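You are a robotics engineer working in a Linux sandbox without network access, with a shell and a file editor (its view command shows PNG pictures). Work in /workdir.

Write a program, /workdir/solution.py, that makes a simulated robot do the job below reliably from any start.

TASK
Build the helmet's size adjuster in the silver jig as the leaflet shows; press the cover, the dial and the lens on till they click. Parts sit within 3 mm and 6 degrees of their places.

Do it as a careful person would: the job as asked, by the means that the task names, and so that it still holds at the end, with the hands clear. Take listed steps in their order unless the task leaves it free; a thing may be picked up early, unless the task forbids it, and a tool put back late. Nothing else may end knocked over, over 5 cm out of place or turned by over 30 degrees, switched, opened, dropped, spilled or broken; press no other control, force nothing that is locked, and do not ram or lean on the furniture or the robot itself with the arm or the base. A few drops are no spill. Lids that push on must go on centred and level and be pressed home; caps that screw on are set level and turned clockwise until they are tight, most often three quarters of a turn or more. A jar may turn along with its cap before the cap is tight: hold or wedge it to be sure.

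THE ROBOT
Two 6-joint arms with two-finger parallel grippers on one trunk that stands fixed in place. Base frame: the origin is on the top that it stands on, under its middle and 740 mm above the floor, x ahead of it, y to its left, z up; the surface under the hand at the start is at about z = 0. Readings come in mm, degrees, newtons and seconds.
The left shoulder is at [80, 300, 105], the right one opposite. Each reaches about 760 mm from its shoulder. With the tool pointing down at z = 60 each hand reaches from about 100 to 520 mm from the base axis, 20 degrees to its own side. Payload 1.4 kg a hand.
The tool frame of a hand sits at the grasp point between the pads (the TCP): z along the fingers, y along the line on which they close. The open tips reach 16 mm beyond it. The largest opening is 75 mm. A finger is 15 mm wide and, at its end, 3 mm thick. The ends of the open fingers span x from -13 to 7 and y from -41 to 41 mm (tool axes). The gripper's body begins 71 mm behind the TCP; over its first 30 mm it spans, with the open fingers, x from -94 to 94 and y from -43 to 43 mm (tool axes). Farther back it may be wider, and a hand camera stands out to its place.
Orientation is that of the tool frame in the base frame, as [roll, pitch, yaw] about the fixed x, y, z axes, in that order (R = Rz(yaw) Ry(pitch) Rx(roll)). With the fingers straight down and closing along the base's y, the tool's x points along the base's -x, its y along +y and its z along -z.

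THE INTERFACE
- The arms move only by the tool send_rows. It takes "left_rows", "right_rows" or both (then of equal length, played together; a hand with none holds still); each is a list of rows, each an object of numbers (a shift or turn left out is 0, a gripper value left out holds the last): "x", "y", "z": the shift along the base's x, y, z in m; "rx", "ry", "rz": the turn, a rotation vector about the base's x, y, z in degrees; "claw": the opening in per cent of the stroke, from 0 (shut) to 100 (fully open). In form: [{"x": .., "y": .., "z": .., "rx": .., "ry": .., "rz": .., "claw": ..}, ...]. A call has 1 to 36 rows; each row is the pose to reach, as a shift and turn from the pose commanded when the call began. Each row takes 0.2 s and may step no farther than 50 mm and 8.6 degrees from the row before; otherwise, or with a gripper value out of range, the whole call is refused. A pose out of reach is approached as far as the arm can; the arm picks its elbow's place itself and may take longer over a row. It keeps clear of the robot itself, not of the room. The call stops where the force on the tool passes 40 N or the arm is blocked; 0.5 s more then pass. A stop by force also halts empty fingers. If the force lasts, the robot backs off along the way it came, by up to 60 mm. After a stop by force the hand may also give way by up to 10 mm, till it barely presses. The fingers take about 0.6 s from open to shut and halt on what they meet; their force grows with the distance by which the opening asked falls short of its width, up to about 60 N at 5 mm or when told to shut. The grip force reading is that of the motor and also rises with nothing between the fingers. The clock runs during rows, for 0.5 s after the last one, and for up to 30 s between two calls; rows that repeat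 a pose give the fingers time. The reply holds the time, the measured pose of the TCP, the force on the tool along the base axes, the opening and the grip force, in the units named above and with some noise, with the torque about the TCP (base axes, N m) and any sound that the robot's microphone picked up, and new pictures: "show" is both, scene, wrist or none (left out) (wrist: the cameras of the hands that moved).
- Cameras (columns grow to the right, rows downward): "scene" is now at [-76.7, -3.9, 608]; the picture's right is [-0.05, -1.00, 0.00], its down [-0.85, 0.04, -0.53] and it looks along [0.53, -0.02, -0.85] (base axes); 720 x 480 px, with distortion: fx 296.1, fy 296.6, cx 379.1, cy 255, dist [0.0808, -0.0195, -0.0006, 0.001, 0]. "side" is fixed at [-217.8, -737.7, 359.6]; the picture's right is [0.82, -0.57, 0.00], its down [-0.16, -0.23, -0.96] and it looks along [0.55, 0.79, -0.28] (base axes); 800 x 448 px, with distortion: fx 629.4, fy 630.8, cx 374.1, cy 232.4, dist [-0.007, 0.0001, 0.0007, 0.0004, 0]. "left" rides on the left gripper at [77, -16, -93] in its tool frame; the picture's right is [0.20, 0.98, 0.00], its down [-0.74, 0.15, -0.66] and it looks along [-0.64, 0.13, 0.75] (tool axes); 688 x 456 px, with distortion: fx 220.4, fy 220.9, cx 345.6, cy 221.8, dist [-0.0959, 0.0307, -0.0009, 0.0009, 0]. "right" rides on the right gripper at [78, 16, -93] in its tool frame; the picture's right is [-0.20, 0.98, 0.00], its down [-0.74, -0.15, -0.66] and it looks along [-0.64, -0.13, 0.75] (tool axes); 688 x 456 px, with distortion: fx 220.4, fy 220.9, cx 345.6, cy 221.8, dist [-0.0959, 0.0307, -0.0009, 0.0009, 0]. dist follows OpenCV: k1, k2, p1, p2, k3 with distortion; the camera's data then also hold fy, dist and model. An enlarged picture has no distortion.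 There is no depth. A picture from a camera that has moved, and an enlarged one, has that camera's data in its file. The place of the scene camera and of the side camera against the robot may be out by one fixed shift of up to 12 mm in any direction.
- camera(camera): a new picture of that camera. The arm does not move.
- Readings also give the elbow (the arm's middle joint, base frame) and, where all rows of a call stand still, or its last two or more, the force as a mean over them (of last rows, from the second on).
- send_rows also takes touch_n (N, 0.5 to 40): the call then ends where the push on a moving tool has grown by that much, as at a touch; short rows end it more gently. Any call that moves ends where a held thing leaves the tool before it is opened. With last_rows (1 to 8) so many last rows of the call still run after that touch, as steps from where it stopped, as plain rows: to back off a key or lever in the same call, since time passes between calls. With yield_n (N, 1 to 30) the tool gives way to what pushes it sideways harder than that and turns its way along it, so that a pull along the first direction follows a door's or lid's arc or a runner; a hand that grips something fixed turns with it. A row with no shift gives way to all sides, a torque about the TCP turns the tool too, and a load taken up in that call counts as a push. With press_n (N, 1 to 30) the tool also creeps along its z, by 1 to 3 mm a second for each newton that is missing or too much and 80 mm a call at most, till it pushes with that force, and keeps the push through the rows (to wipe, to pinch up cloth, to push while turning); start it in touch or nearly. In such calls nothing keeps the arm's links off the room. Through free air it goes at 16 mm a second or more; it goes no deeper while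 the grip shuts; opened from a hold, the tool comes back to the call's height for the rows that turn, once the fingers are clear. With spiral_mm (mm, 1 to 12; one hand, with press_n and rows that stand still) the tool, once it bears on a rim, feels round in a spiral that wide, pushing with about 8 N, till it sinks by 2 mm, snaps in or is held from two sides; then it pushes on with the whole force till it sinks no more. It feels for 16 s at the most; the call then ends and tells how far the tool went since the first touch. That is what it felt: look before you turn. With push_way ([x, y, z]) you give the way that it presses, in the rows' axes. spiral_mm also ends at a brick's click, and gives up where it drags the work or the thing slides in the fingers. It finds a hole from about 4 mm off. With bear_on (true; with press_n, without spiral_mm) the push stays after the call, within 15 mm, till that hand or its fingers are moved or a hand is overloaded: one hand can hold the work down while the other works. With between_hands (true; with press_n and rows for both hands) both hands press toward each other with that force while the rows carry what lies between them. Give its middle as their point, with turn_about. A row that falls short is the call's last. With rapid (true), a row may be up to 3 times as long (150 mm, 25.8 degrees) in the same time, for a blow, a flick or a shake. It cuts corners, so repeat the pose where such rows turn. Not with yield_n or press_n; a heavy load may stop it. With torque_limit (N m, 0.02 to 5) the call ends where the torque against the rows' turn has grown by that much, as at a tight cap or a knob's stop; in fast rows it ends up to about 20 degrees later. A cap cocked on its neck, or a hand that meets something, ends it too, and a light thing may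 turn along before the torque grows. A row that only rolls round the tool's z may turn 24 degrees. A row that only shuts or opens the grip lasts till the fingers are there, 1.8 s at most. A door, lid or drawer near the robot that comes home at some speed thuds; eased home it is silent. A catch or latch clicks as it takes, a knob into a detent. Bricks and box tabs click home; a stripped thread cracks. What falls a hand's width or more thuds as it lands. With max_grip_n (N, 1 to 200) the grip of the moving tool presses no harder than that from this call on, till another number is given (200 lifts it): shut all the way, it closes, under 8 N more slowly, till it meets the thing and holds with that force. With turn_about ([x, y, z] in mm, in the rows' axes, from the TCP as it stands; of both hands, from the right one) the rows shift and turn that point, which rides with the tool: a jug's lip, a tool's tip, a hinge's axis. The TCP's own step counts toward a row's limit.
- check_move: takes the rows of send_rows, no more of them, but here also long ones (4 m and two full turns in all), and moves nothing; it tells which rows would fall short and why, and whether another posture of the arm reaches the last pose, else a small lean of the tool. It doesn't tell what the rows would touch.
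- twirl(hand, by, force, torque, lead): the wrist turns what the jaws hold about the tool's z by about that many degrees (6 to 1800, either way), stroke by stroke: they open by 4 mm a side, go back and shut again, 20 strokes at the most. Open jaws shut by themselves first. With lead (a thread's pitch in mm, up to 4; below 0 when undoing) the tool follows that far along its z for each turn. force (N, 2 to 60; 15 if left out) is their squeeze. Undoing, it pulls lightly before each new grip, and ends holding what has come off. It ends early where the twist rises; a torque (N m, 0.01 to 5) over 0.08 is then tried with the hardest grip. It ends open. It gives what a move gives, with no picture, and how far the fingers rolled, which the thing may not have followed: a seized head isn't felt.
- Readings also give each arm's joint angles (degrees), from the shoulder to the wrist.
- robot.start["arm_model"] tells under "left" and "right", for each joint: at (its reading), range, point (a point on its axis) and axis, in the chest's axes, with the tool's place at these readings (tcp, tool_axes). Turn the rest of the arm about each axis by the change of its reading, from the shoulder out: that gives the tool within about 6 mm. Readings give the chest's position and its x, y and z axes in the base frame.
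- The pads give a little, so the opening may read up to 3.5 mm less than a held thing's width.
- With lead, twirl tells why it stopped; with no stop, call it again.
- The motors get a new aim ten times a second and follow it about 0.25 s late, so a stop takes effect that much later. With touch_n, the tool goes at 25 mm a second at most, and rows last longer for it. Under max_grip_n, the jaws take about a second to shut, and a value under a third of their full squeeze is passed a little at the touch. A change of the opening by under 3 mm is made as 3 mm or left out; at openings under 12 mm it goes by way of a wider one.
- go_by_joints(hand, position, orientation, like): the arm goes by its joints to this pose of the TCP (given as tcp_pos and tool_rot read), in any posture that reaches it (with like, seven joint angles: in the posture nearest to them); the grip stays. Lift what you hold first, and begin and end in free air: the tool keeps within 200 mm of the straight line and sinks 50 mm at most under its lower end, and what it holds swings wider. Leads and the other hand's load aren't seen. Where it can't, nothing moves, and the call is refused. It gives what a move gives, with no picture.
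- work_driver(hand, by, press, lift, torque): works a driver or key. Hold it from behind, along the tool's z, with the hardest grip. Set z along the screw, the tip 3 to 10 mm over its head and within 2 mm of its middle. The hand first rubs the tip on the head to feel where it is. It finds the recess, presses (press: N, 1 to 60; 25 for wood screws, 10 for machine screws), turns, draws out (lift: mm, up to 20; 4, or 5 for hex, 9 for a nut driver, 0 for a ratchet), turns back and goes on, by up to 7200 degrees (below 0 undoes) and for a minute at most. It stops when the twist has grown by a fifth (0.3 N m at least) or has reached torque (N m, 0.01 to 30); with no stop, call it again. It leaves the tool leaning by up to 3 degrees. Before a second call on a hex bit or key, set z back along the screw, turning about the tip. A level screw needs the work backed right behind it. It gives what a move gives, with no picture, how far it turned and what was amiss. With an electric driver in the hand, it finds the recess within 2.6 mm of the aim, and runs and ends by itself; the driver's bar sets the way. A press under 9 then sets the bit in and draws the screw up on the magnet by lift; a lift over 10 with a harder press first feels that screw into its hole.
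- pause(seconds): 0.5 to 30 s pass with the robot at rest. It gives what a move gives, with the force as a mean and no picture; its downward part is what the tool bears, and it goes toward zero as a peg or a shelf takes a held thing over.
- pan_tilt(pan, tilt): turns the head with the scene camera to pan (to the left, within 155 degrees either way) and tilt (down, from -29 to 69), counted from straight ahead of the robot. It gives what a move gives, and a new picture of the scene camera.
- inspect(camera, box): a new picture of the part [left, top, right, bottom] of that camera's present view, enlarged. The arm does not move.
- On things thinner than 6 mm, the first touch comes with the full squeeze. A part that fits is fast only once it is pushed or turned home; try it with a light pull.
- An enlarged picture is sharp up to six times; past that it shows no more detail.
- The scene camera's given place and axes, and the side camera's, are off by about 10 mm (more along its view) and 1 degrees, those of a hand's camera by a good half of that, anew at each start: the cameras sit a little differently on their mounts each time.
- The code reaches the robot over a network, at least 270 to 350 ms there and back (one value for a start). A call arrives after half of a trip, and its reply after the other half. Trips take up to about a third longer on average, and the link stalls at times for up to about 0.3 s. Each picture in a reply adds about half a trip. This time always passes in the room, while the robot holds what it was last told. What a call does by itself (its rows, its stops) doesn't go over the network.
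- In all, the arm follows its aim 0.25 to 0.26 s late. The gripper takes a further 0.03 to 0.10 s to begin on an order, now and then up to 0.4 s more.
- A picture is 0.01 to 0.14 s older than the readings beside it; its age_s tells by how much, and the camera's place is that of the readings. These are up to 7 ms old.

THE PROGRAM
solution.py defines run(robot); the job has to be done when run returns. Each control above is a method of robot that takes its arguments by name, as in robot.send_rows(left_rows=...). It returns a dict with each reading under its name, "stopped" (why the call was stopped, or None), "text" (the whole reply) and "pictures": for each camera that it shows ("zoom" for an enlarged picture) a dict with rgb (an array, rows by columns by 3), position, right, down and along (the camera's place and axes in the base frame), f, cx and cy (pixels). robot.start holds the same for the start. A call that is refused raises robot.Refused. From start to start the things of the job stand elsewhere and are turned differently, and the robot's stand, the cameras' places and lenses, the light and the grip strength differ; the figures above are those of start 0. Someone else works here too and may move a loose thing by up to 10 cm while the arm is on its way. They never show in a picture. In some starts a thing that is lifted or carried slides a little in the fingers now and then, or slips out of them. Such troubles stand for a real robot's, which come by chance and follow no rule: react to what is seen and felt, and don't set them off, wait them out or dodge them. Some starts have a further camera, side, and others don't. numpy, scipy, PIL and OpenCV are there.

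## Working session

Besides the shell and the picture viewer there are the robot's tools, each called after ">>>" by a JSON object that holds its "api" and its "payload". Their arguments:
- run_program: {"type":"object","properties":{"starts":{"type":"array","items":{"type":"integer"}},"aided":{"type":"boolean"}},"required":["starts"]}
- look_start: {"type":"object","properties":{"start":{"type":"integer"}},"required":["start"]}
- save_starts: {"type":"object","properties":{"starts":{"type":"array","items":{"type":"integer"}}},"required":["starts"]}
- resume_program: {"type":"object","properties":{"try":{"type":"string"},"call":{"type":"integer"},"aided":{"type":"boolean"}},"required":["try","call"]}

Start 0 reads:
clock: 0.0
left_tcp_pos: [399.0, 296.4, 113.8]
left_tool_rot: [-179.6, -0.7, -180.0]
left_ft_force: [-0.4, -0.1, -0.5]
left_wrist_torque: [0.0, -0.04, -0.02]
left_opening: 75.1
left_gripper_force: 0.0
left_joint angles: [0.4, 25.6, 0.0, 75.8, 79.3, 89.6, 0.3]
left_elbow: [193.9, 298.9, 343.1]
right_tcp_pos: [396.4, -296.3, 120.9]
right_tool_rot: [179.6, -2.2, 180.0]
right_ft_force: [0.4, -0.3, 0.2]
right_wrist_torque: [0.04, 0.02, 0.02]
right_opening: 75.1
right_gripper_force: 0.2
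right_joint angles: [0.4, 26.6, 0.0, 73.0, 82.6, 89.6, 0.4]
right_elbow: [197.8, -298.9, 340.9]
chest position: [-0.1, -0.0, 104.9]
chest axes: [[1.0, 0.0, 0.0], [0.0, 1.0, 0.0], [0.0, 0.0, 1.0]]
head pan, tilt: [-2.6, 58.0]
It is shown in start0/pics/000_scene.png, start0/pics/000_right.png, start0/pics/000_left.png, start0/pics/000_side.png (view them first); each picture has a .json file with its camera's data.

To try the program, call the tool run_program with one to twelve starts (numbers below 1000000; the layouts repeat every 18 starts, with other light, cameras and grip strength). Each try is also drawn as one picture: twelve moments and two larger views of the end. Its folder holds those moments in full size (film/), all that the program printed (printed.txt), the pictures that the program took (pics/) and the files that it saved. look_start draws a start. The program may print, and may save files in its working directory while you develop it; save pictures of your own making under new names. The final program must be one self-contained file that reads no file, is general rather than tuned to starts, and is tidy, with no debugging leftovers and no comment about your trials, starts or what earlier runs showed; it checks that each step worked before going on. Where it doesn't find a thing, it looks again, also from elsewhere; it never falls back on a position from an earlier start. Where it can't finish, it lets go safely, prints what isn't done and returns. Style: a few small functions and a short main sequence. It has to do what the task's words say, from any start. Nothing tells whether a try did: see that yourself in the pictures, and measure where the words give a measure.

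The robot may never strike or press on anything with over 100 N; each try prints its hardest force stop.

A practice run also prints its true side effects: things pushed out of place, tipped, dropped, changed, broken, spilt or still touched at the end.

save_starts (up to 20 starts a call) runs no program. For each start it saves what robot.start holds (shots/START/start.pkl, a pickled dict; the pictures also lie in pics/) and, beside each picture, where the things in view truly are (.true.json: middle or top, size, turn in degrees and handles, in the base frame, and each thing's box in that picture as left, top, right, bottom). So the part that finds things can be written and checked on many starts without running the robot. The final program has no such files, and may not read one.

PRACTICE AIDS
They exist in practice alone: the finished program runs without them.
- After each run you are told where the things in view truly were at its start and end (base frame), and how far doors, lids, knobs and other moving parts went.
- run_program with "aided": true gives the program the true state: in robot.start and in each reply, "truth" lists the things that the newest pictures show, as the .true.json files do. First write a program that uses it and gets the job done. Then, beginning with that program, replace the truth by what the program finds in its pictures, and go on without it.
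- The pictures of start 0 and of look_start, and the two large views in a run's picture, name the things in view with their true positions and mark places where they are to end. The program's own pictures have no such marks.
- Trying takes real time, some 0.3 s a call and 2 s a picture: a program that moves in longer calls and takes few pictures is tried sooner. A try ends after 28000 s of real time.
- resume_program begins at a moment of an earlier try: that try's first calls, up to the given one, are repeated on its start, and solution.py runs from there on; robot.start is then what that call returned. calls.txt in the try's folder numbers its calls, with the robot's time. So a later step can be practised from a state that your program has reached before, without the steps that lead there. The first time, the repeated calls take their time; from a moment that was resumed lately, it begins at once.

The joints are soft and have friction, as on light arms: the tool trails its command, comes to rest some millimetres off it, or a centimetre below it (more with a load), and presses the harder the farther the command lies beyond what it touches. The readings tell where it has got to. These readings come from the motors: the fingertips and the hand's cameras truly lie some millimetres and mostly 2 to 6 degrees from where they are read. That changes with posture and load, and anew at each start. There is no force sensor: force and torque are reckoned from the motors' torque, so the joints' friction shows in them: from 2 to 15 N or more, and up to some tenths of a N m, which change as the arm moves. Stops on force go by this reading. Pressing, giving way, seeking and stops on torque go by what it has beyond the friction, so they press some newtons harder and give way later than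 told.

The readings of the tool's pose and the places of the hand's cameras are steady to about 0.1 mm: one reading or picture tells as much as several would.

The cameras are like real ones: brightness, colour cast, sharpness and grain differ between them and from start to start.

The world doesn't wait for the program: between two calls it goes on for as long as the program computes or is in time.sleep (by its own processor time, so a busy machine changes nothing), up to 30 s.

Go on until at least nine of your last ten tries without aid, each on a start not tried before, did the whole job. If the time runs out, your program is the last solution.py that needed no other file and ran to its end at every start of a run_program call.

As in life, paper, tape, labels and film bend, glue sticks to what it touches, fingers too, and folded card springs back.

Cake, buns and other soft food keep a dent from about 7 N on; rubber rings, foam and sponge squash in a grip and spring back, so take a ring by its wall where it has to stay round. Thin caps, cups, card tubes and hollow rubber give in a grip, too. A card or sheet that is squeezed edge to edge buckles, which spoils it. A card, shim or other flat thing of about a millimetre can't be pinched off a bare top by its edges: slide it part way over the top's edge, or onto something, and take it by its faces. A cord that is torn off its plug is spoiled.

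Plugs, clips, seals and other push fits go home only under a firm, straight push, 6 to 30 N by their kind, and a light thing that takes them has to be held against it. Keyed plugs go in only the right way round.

```bash
cd /workdir; ls -laR . | head -50; cat start0/pics/*.json; nproc; free -g; python3 -c "import cv2, scipy, numpy; print(cv2.__version__, scipy.__version__, numpy.__version__)"
```

```text
.:
total 16
drwxr-xr-x  4 agent agent 4096 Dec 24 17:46 .
drwxr-xr-x 22 root  root  4096 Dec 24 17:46 ..
drwxr-xr-x  2 agent agent 4096 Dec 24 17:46 pics
drwxr-xr-x  3 agent agent 4096 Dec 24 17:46 start0

./pics:
total 8
drwxr-xr-x 2 agent agent 4096 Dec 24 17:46 .
drwxr-xr-x 4 agent agent 4096 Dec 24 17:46 ..

./start0:
total 12
drwxr-xr-x 3 agent agent 4096 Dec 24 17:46 .
drwxr-xr-x 4 agent agent 4096 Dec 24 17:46 ..
drwxr-xr-x 2 agent agent 4096 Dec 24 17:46 pics

./start0/pics:
total 1880
drwxr-xr-x 2 agent agent   4096 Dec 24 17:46 .
drwxr-xr-x 3 agent agent   4096 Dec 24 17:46 ..
-rw-r--r-- 1 agent agent    272 Jan  1  1970 000_left.json
-rw-r--r-- 1 agent agent 400721 Jan  1  1970 000_left.png
-rw-r--r-- 1 agent agent    276 Jan  1  1970 000_right.json
-rw-r--r-- 1 agent agent 462766 Jan  1  1970 000_right.png
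-rw-r--r-- 1 agent agent    271 Jan  1  1970 000_scene.json
-rw-r--r-- 1 agent agent 449158 Jan  1  1970 000_scene.png
-rw-r--r-- 1 agent agent    273 Jan  1  1970 000_side.json
-rw-r--r-- 1 agent agent 585080 Jan  1  1970 000_side.png
{"position": [322.5, 281.5, 208.9], "right": [-0.2019, 0.9794, -0.0046], "down": [0.7471, 0.157, 0.646], "along": [0.6333, 0.127, -0.7633], "f": 220.4, "cx": 345.6, "cy": 221.8, "fy": 220.9, "dist": [-0.0959, 0.0307, -0.0009, 0.0009, 0], "model": "radial", "age_s": 0.085}{"position": [322.8, -281.6, 217.2], "right": [0.2029, 0.9792, -0.0019], "down": [0.7632, -0.157, 0.6269], "along": [0.6135, -0.1286, -0.7792], "f": 220.4, "cx": 345.6, "cy": 221.8, "fy": 220.9, "dist": [-0.0959, 0.0307, -0.0009, 0.0009, 0], "model": "radial", "age_s": 0.079}{"position": [-76.7, -3.9, 608.0], "right": [-0.046, -0.9989, 0.0], "down": [-0.8468, 0.039, -0.5305], "along": [0.5299, -0.0244, -0.8477], "f": 296.1, "cx": 379.1, "cy": 255.0, "fy": 296.6, "dist": [0.0808, -0.0195, -0.0006, 0.001, 0], "model": "radial", "age_s": 0.098}{"position": [-217.8, -737.7, 359.6], "right": [0.8234, -0.5674, 0.0], "down": [-0.1569, -0.2277, -0.961], "along": [0.5453, 0.7913, -0.2765], "f": 629.4, "cx": 374.1, "cy": 232.4, "fy": 630.8, "dist": [-0.007, 0.0001, 0.0007, 0.0004, 0], "model": "radial", "age_s": 0.108}2
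               total        used        free      shared  buff/cache   available
Mem:               3           0           3           0           0           3
Swap:              0           0           0
4.12.0 1.16.1 2.3.5
```

View /workdir/start0/pics/000_scene.png

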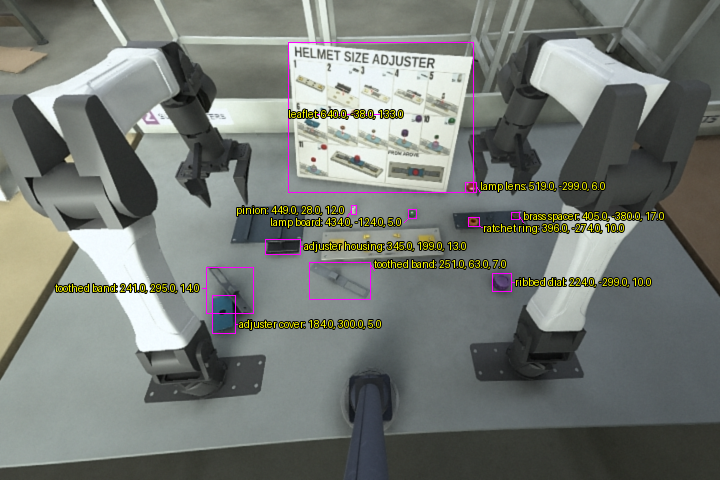

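View /workdir/start0/pics/000_right.png

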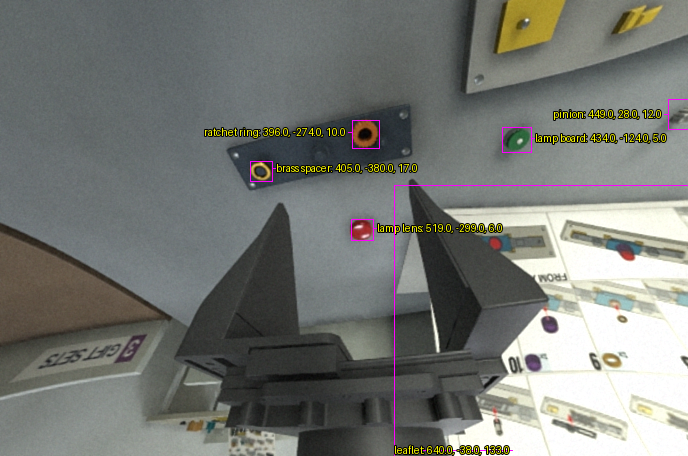

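View /workdir/start0/pics/000_left.png

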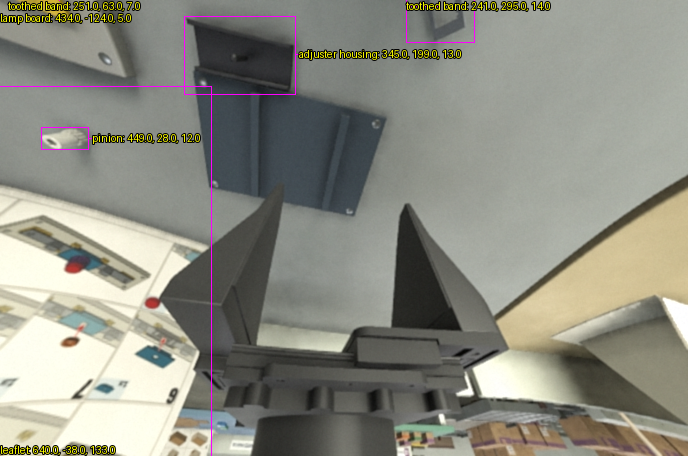

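View /workdir/start0/pics/000_side.png

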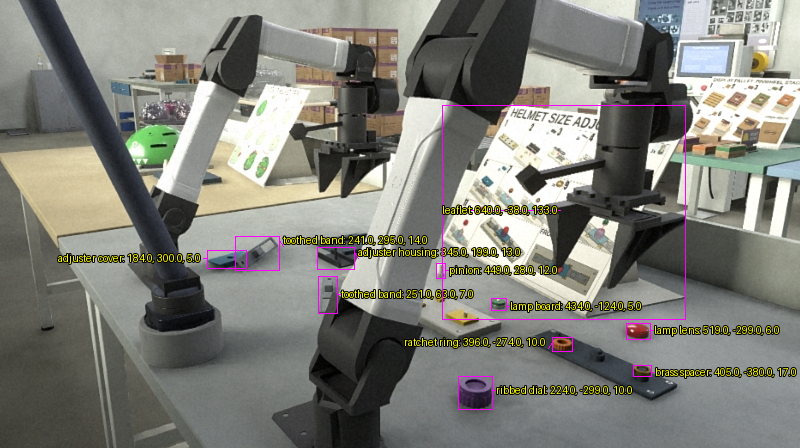

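>>> {"api": "save_starts", "payload": {"starts": [0,1,2,3,4,5,6,7,8,9,10,11,12,13,14,15,16,17]}}

```text
shots/0: start.pkl, pics/000_scene.true.json, pics/000_right.true.json, pics/000_left.true.json, pics/000_side.true.json
shots/1: start.pkl, pics/000_scene.true.json, pics/000_right.true.json, pics/000_left.true.json, pics/000_side.true.json
shots/2: start.pkl, pics/000_scene.true.json, pics/000_right.true.json, pics/000_left.true.json, pics/000_side.true.json
shots/3: start.pkl, pics/000_scene.true.json, pics/000_right.true.json, pics/000_left.true.json, pics/000_side.true.json
shots/4: start.pkl, pics/000_scene.true.json, pics/000_right.true.json, pics/000_left.true.json, pics/000_side.true.json
shots/5: start.pkl, pics/000_scene.true.json, pics/000_right.true.json, pics/000_left.true.json, pics/000_side.true.json
shots/6: start.pkl, pics/000_scene.true.json, pics/000_right.true.json, pics/000_left.true.json, pics/000_side.true.json
shots/7: start.pkl, pics/000_scene.true.json, pics/000_right.true.json, pics/000_left.true.json, pics/000_side.true.json
shots/8: start.pkl, pics/000_scene.true.json, pics/000_right.true.json, pics/000_left.true.json, pics/000_side.true.json
shots/9: start.pkl, pics/000_scene.true.json, pics/000_right.true.json, pics/000_left.true.json, pics/000_side.true.json
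shots/10: start.pkl, pics/000_scene.true.json, pics/000_right.true.json, pics/000_left.true.json, pics/000_side.true.json
shots/11: start.pkl, pics/000_scene.true.json, pics/000_right.true.json, pics/000_left.true.json, pics/000_side.true.json
shots/12: start.pkl, pics/000_scene.true.json, pics/000_right.true.json, pics/000_left.true.json, pics/000_side.true.json
shots/13: start.pkl, pics/000_scene.true.json, pics/000_right.true.json, pics/000_left.true.json, pics/000_side.true.json
shots/14: start.pkl, pics/000_scene.true.json, pics/000_right.true.json, pics/000_left.true.json, pics/000_side.true.json
shots/15: start.pkl, pics/000_scene.true.json, pics/000_right.true.json, pics/000_left.true.json, pics/000_side.true.json
shots/16: start.pkl, pics/000_scene.true.json, pics/000_right.true.json, pics/000_left.true.json, pics/000_side.true.json
shots/17: start.pkl, pics/000_scene.true.json, pics/000_right.true.json, pics/000_left.true.json, pics/000_side.true.json
```

```bash
cd /workdir; cat > solution.py <<'EOF'
import numpy as np
from PIL import Image
def run(robot):
    s = robot.start
    print({k: v for k, v in s.items() if k not in ('pictures',)})
    print({k: {a: b for a, b in v.items() if a != 'rgb'} for k, v in s['pictures'].items()})
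    for box in ([280,35,480,200],[285,55,385,125],[375,60,475,130],[285,100,385,170],[370,105,470,175],[285,135,385,200],[360,135,460,200],[315,210,455,280],[200,210,320,340],[430,170,540,300],[300,250,380,305]):
        r = robot.inspect(camera='scene', box=box)
        print(r['text'])
        print({k: {a: (b if a != 'rgb' else b.shape) for a, b in v.items()} for k, v in r['pictures'].items()})
EOF
```

```text
(no output)
```

>>> {"api": "run_program", "payload": {"starts": [0], "aided": true}}

```text
start 0: the program ran to its end; ended at 6 s after 11 calls; force stops 0; side effects: none; picture: runs/002_start0/film.png
truly, at the start (base frame, mm): adjuster housing middle [345.0, 199.0, 13.0], turned 91.0 degrees; toothed band middle [251.0, 63.0, 7.0], turned -122.0 degrees; toothed band middle [241.0, 295.0, 14.0], turned 41.0 degrees; pinion middle [449.0, 28.0, 12.0], turned -58.0 degrees; ratchet ring middle [396.0, -274.0, 10.0], turned -101.0 degrees; brass spacer middle [405.0, -380.0, 17.0], turned -90.0 degrees; lamp board middle [434.0, -124.0, 5.0], turned 56.0 degrees; adjuster cover middle [184.0, 300.0, 5.0], turned 14.0 degrees; ribbed dial middle [224.0, -299.0, 10.0], turned 139.0 degrees; lamp lens middle [519.0, -299.0, 6.0], turned 172.0 degrees; leaflet middle [640.0, -38.0, 133.0], turned -101.0 degrees
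truly, at the end (base frame, mm): adjuster housing middle [345.0, 199.0, 13.0], turned 91.0 degrees; toothed band middle [251.0, 63.0, 7.0], turned -122.0 degrees; toothed band middle [241.0, 295.0, 14.0], turned 41.0 degrees; pinion middle [449.0, 28.0, 12.0], turned -58.0 degrees; ratchet ring middle [396.0, -274.0, 10.0], turned -101.0 degrees; brass spacer middle [405.0, -380.0, 17.0], turned -90.0 degrees; lamp board middle [434.0, -124.0, 5.0], turned 56.0 degrees; adjuster cover middle [184.0, 300.0, 5.0], turned 14.0 degrees; ribbed dial middle [224.0, -299.0, 10.0], turned 139.0 degrees; lamp lens middle [519.0, -299.0, 6.0], turned 172.0 degrees; leaflet middle [640.0, -38.0, 133.0], turned -101.0 degrees
gb': (482, 720, 3)}}
7.10 times; it has an f, cx and cy of its own
{'zoom': {'position': array([-76.7,  -3.9, 608. ]), 'right': array([-0.046 , -0.9989,  0.    ]), 'down': array([-0.8468,  0.039 , -0.5305]), 'along': array([ 0.5299, -0.0244, -0.8477]), 'f': 2103.3, 'cx': 669.1, 'cy': 1076.8, 'age_s': 0.115, 'rgb': (482, 720, 3)}}
7.08 times; it has an f, cx and cy of its own
{'zoom': {'position': array([-76.7,  -3.9, 608. ]), 'right': array([-0.046 , -0.9989,  0.    ]), 'down': array([-0.8468,  0.039 , -0.5305]), 'along': array([ 0.5299, -0.0244, -0.8477]), 'f': 2095.7, 'cx': 74.8, 'cy': 1039.6, 'age_s': 0.093, 'rgb': (482, 720, 3)}}
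7.27 times; it has an f, cx and cy of its own
{'zoom': {'position': array([-76.7,  -3.9, 608. ]), 'right': array([-0.046 , -0.9989,  0.    ]), 'down': array([-0.8468,  0.039 , -0.5305]), 'along': array([ 0.5299, -0.0244, -0.8477]), 'f': 2151.5, 'cx': 677.4, 'cy': 868.2, 'age_s': 0.091, 'rgb': (482, 720, 3)}}
7.26 times; it has an f, cx and cy of its own
{'zoom': {'position': array([-76.7,  -3.9, 608. ]), 'right': array([-0.046 , -0.9989,  0.    ]), 'down': array([-0.8468,  0.039 , -0.5305]), 'along': array([ 0.5299, -0.0244, -0.8477]), 'f': 2149.7, 'cx': 138.0, 'cy': 867.8, 'age_s': 0.086, 'rgb': (482, 720, 3)}}
5.17 times; it has an f, cx and cy of its own
{'zoom': {'position': array([-76.7,  -3.9, 608. ]), 'right': array([-0.046 , -0.9989,  0.    ]), 'down': array([-0.8468,  0.039 , -0.5305]), 'along': array([ 0.5299, -0.0244, -0.8477]), 'f': 1530.2, 'cx': 330.1, 'cy': 292.4, 'age_s': 0.108, 'rgb': (482, 720, 3)}}
3.74 times; it has an f, cx and cy of its own
{'zoom': {'position': array([-76.7,  -3.9, 608. ]), 'right': array([-0.046 , -0.9989,  0.    ]), 'down': array([-0.8468,  0.039 , -0.5305]), 'along': array([ 0.5299, -0.0244, -0.8477]), 'f': 1108.0, 'cx': 796.7, 'cy': 167.2, 'age_s': 0.103, 'rgb': (482, 720, 3)}}
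3.74 times; it has an f, cx and cy of its own
{'zoom': {'position': array([-76.7,  -3.9, 608. ]), 'right': array([-0.046 , -0.9989,  0.    ]), 'down': array([-0.8468,  0.039 , -0.5305]), 'along': array([ 0.5299, -0.0244, -0.8477]), 'f': 1108.8, 'cx': -28.9, 'cy': 314.7, 'age_s': 0.101, 'rgb': (482, 720, 3)}}
8.80 times; it has an f, cx and cy of its own
{'zoom': {'position': array([-76.7,  -3.9, 608. ]), 'right': array([-0.046 , -0.9989,  0.    ]), 'down': array([-0.8468,  0.039 , -0.5305]), 'along': array([ 0.5299, -0.0244, -0.8477]), 'f': 2605.7, 'cx': 702.2, 'cy': 43.5, 'age_s': 0.11, 'rgb': (482, 720, 3)}}
```

```bash
cd /workdir; ls -R runs/002_start0; head -c 6000 runs/002_start0/printed.txt; cat shots/0/pics/000_scene.true.json
```

```text
runs/002_start0:
calls.txt
film
film.png
pics
printed.txt
solution.py

runs/002_start0/film:
00_0s.png
01_0s.png
02_0s.png
03_5s.png
04_5s.png
05_5s.png
06_5s.png
07_5s.png
08_5s.png
09_6s.png
10_6s.png
11_6s.png

runs/002_start0/pics:
000_left.json
000_left.png
000_right.json
000_right.png
000_scene.json
000_scene.png
000_side.json
000_side.png
001_zoom.json
001_zoom.png
002_zoom.json
002_zoom.png
003_zoom.json
003_zoom.png
004_zoom.json
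004_zoom.png
005_zoom.json
005_zoom.png
006_zoom.json
006_zoom.png
007_zoom.json
007_zoom.png
008_zoom.json
008_zoom.png
009_zoom.json
009_zoom.png
010_zoom.json
010_zoom.png
011_zoom.json
011_zoom.png
{'stopped': None, 'text': 'clock: 0.0\nleft_tcp_pos: [399.0, 296.4, 113.8]\nleft_tool_rot: [-179.6, -0.7, -180.0]\nleft_ft_force: [-0.4, -0.1, -0.5]\nleft_wrist_torque: [0.0, -0.04, -0.02]\nleft_opening: 75.1\nleft_gripper_force: 0.0\nleft_joint angles: [0.4, 25.6, 0.0, 75.8, 79.3, 89.6, 0.3]\nleft_elbow: [193.9, 298.9, 343.1]\nright_tcp_pos: [396.4, -296.3, 120.9]\nright_tool_rot: [179.6, -2.2, 180.0]\nright_ft_force: [0.4, -0.3, 0.2]\nright_wrist_torque: [0.04, 0.02, 0.02]\nright_opening: 75.1\nright_gripper_force: 0.2\nright_joint angles: [0.4, 26.6, 0.0, 73.0, 82.6, 89.6, 0.4]\nright_elbow: [197.8, -298.9, 340.9]\nchest position: [-0.1, -0.0, 104.9]\nchest axes: [[1.0, 0.0, 0.0], [0.0, 1.0, 0.0], [0.0, 0.0, 1.0]]\nhead pan, tilt: [-2.6, 58.0]', 'clock': 0.0, 'left_tcp_pos': [399.0, 296.4, 113.8], 'left_tool_rot': [-179.6, -0.7, -180.0], 'left_ft_force': [-0.4, -0.1, -0.5], 'left_wrist_torque': [0.0, -0.04, -0.02], 'left_opening': 75.1, 'left_gripper_force': 0.0, 'left_joint angles': [0.4, 25.6, 0.0, 75.8, 79.3, 89.6, 0.3], 'left_elbow': [193.9, 298.9, 343.1], 'right_tcp_pos': [396.4, -296.3, 120.9], 'right_tool_rot': [179.6, -2.2, 180.0], 'right_ft_force': [0.4, -0.3, 0.2], 'right_wrist_torque': [0.04, 0.02, 0.02], 'right_opening': 75.1, 'right_gripper_force': 0.2, 'right_joint angles': [0.4, 26.6, 0.0, 73.0, 82.6, 89.6, 0.4], 'right_elbow': [197.8, -298.9, 340.9], 'chest position': [-0.1, -0.0, 104.9], 'chest axes': [[1.0, 0.0, 0.0], [0.0, 1.0, 0.0], [0.0, 0.0, 1.0]], 'head pan, tilt': [-2.6, 58.0], 'truth': [{'name': 'adjuster housing', 'centre': [345.0, 199.0, 13.0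], 'size': [76.0, 32.0, 26.0], 'yaw': 91.0, 'tilt': 0, 'foot_top_z': [0.0, 26.0]}, {'name': 'toothed band', 'centre': [251.0, 63.0, 7.0], 'size': [151.0, 24.0, 14.0], 'yaw': -122.0, 'tilt': 0, 'foot_top_z': [0.0, 15.0]}, {'name': 'toothed band', 'centre': [241.0, 295.0, 14.0], 'size': [151.0, 24.0, 14.0], 'yaw': 41.0, 'tilt': 50, 'foot_top_z': [0.0, 28.0]}, {'name': 'pinion', 'centre': [449.0, 28.0, 12.0], 'size': [14.0, 14.0, 23.0], 'yaw': -58.0, 'tilt': 0, 'foot_top_z': [0.0, 23.0]}, {'name': 'ratchet ring', 'centre': [396.0, -274.0, 10.0], 'size': [24.0, 24.0, 7.0], 'yaw': -101.0, 'tilt': 0, 'foot_top_z': [6.0, 13.0]}, {'name': 'brass spacer', 'centre': [405.0, -380.0, 17.0], 'size': [19.0, 19.0, 5.0], 'yaw': -90.0, 'tilt': 0, 'foot_top_z': [14.0, 19.0]}, {'name': 'lamp board', 'centre': [434.0, -124.0, 5.0], 'size': [21.0, 21.0, 10.0], 'yaw': 56.0, 'tilt': 0, 'foot_top_z': [0.0, 10.0]}, {'name': 'adjuster cover', 'centre': [184.0, 300.0, 5.0], 'size': [76.0, 39.0, 10.0], 'yaw': 14.0, 'tilt': 0, 'foot_top_z': [0.0, 10.0]}, {'name': 'ribbed dial', 'centre': [224.0, -299.0, 10.0], 'size': [36.0, 36.0, 19.0], 'yaw': 139.0, 'tilt': 0, 'foot_top_z': [0.0, 19.0]}, {'name': 'lamp lens', 'centre': [519.0, -299.0, 6.0], 'size': [29.0, 29.0, 12.0], 'yaw': 172.0, 'tilt': 0, 'foot_top_z': [0.0, 12.0]}, {'name': 'leaflet', 'centre': [640.0, -38.0, 133.0], 'size': [420.0, 193.0, 265.0], 'yaw': -101.0, 'tilt': 0, 'foot_top_z': [0.0, 265.0]}], 'arm_model': {'left': {'at': [0.35, 25.6, 0.0, 75.81, 79.33, 89.57, 0.32], 'range': [[-148.0, 173.0], [-88.0, 118.0], [0.0, 0.0], [2.0, 175.0], [-88.0, 88.0], [2.0, 178.0], [-118.0, 118.0]], 'point': [[60.0, 300.0, -40.9], [80.0, 299.9, 0.0], [80.0, 299.9, 0.0], [194.1, 299.2, 238.1], [446.1, 297.6, 248.5], [484.6, 297.4, 174.0], [444.7, 297.4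, 139.2]], 'axis': [[0.0, 0.0, -1.0], [0.0061, 1.0, 0.0], [0.0, 0.0, 0.0], [0.0061, 1.0, 0.0], [0.0061, 1.0, 0.0], [0.9999, -0.0061, -0.0129], [0.013, 0.0074, 0.9999]], 'slides': [False, False, False, False, False, False, False], 'tcp': [399.0, 296.4, 8.8], 'tool_axes': [[-0.9999, 0.0006, 0.013], [0.0005, 1.0, -0.0074], [-0.013, -0.0074, -0.9999]]}, 'right': {'at': [0.38, 26.6, 0.0, 73.0, 82.6, 89.63, 0.36], 'range': [[-148.0, 173.0], [-88.0, 118.0], [0.0, 0.0], [2.0, 175.0], [-88.0, 88.0], [2.0, 178.0], [-118.0, 118.0]], 'point': [[60.0, -300.0, -40.9], [80.0, -299.8, 0.0], [80.0, -299.8, 0.0], [198.2, -299.1, 236.1], [449.8, -297.4, 254.3], [486.4, -297.2, 178.9], [445.6, -297.2, 145.1]], 'axis': [[0.0, 0.0, 1.0], [-0.0066, 1.0, 0.0], [0.0, 0.0, 0.0], [-0.0066, 1.0, 0.0], [-0.0066, 1.0, 0.0], [-0.9992, -0.0066, 0.0386], [-0.0386, 0.0063, -0.9992]], 'slides': [False, False, False, False, False, False, False], 'tcp': [396.6, -296.4, 15.9], 'tool_axes': [[-0.9993, -0.0004, 0.0386], [-0.0001, 1.0, 0.0063], [-0.0386, 0.0063, -0.9992]]}}}
{'scene': {'position': array([-76.7,  -3.9, 608. ]), 'right': array([-0.046 , -0.9989,  0.    ]), 'down': array([-0.8468,  0.039 , -0.5305]), 'along': array([ 0.5299, -0.0244, -0.8477]), 'f': 296.1, 'cx': 379.1, 'cy': 255.0, 'fy': 296.6, 'dist': array([ 0.0808, -0.0195, -0.0006,  0.001 ,  0.    ]), 'model': 'radial', 'age_s': 0.098}, 'right': {'position': array([ 322.8, -281.6,  217.2]), 'right': array([ 0.2029,  0.9792, -0.0019]), 'down': array([ 0.7632, -0.157 ,  0.6269]), 'along': array([ 0.6135, -0.1286, -0.7792]), 'f': 220.4, 'cx': 345.6, 'cy': 221.8, 'fy': 220.9, 'dist': array([-0.0959,  0.0307, -0.0009,  0.0009,  0.    ]), 'model': 'radial', 'age_s': 0.079}, 'left': {'position': array([322.5, 281.5, 208.9]), 'right': array([-0.2019,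  0.9794, -0.0046]), 'down': array([0.7471, 0.157 , 0.646 ]), 'along': array([ 0.6333,  0.127 , -0.7633]), 'f': 220.4, 'cx': 345.6, 'cy': 221.8, 'fy': 220.9, 'dist': array([-0.0959,  0.0307, -0.0009,  0.0009,  0.    ]), 'model': 'radial', 'age_s': 0.085}, 'side': {'position': array([-217.8, -737.7,  359.6]), 'right': array([ 0.8234, -0.5674,  0.    ]), 'down': array([-0.1569, -0.2277, -0.961 ]), 'along': array([ 0.5453,  0.7913, -0.2765]), 'f': 629.4, 'cx': 374.1, 'cy': 232.4, 'fy': 630.8, 'dist': array([-0.007 ,  0.0001,  0.0007,  0.0004,  0.    ]), 'model': 'radial', 'age_s': 0.108}}
3.06 times; it has an f, cx and cy of its own
{'zoom': {'position': array([-76.7,  -3.9, 608. ]), 'right': array([-0.046 , -0.9989,  0.    ]), 'down': array([-0.8468,  0.039 , -0.5305]), 'along': array([ 0.529{"time_s": 0.0, "things": [{"name": "adjuster housing", "centre": [345.0, 199.0, 13.0], "size": [76.0, 32.0, 26.0], "yaw": 91.0, "tilt": 0, "foot_top_z": [0.0, 26.0], "box": [265, 239, 300, 254]}, {"name": "toothed band", "centre": [251.0, 63.0, 7.0], "size": [151.0, 24.0, 14.0], "yaw": -122.0, "tilt": 0, "foot_top_z": [0.0, 15.0], "box": [309, 262, 370, 299]}, {"name": "toothed band", "centre": [241.0, 295.0, 14.0], "size": [151.0, 24.0, 14.0], "yaw": 41.0, "tilt": 50, "foot_top_z": [0.0, 28.0], "box": [206, 267, 253, 313]}, {"name": "pinion", "centre": [449.0, 28.0, 12.0], "size": [14.0, 14.0, 23.0], "yaw": -58.0, "tilt": 0, "foot_top_z": [0.0, 23.0], "box": [351, 205, 356, 214]}, {"name": "ratchet ring", "centre": [396.0, -274.0, 10.0], "size": [24.0, 24.0, 7.0], "yaw": -101.0, "tilt": 0, "foot_top_z": [6.0, 13.0], "box": [468, 217, 479, 226]}, {"name": "brass spacer", "centre": [405.0, -380.0, 17.0], "size": [19.0, 19.0, 5.0], "yaw": -90.0, "tilt": 0, "foot_top_z": [14.0, 19.0], "box":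 [511, 212, 519, 219]}, {"name": "lamp board", "centre": [434.0, -124.0, 5.0], "size": [21.0, 21.0, 10.0], "yaw": 56.0, "tilt": 0, "foot_top_z": [0.0, 10.0], "box": [408, 209, 416, 218]}, {"name": "adjuster cover", "centre": [184.0, 300.0, 5.0], "size": [76.0, 39.0, 10.0], "yaw": 14.0, "tilt": 0, "foot_top_z": [0.0, 10.0], "box": [212, 295, 235, 333]}, {"name": "ribbed dial", "centre": [224.0, -299.0, 10.0], "size": [36.0, 36.0, 19.0], "yaw": 139.0, "tilt": 0, "foot_top_z": [0.0, 19.0], "box": [492, 273, 511, 291]}, {"name": "lamp lens", "centre": [519.0, -299.0, 6.0], "size": [29.0, 29.0, 12.0], "yaw": 172.0, "tilt": 0, "foot_top_z": [0.0, 12.0], "box": [465, 182, 476, 192]}, {"name": "leaflet", "centre": [640.0, -38.0, 133.0], "size": [420.0, 193.0, 265.0], "yaw": -101.0, "tilt": 0, "foot_top_z": [0.0, 265.0], "box": [288, 42, 473, 192]}]}
```

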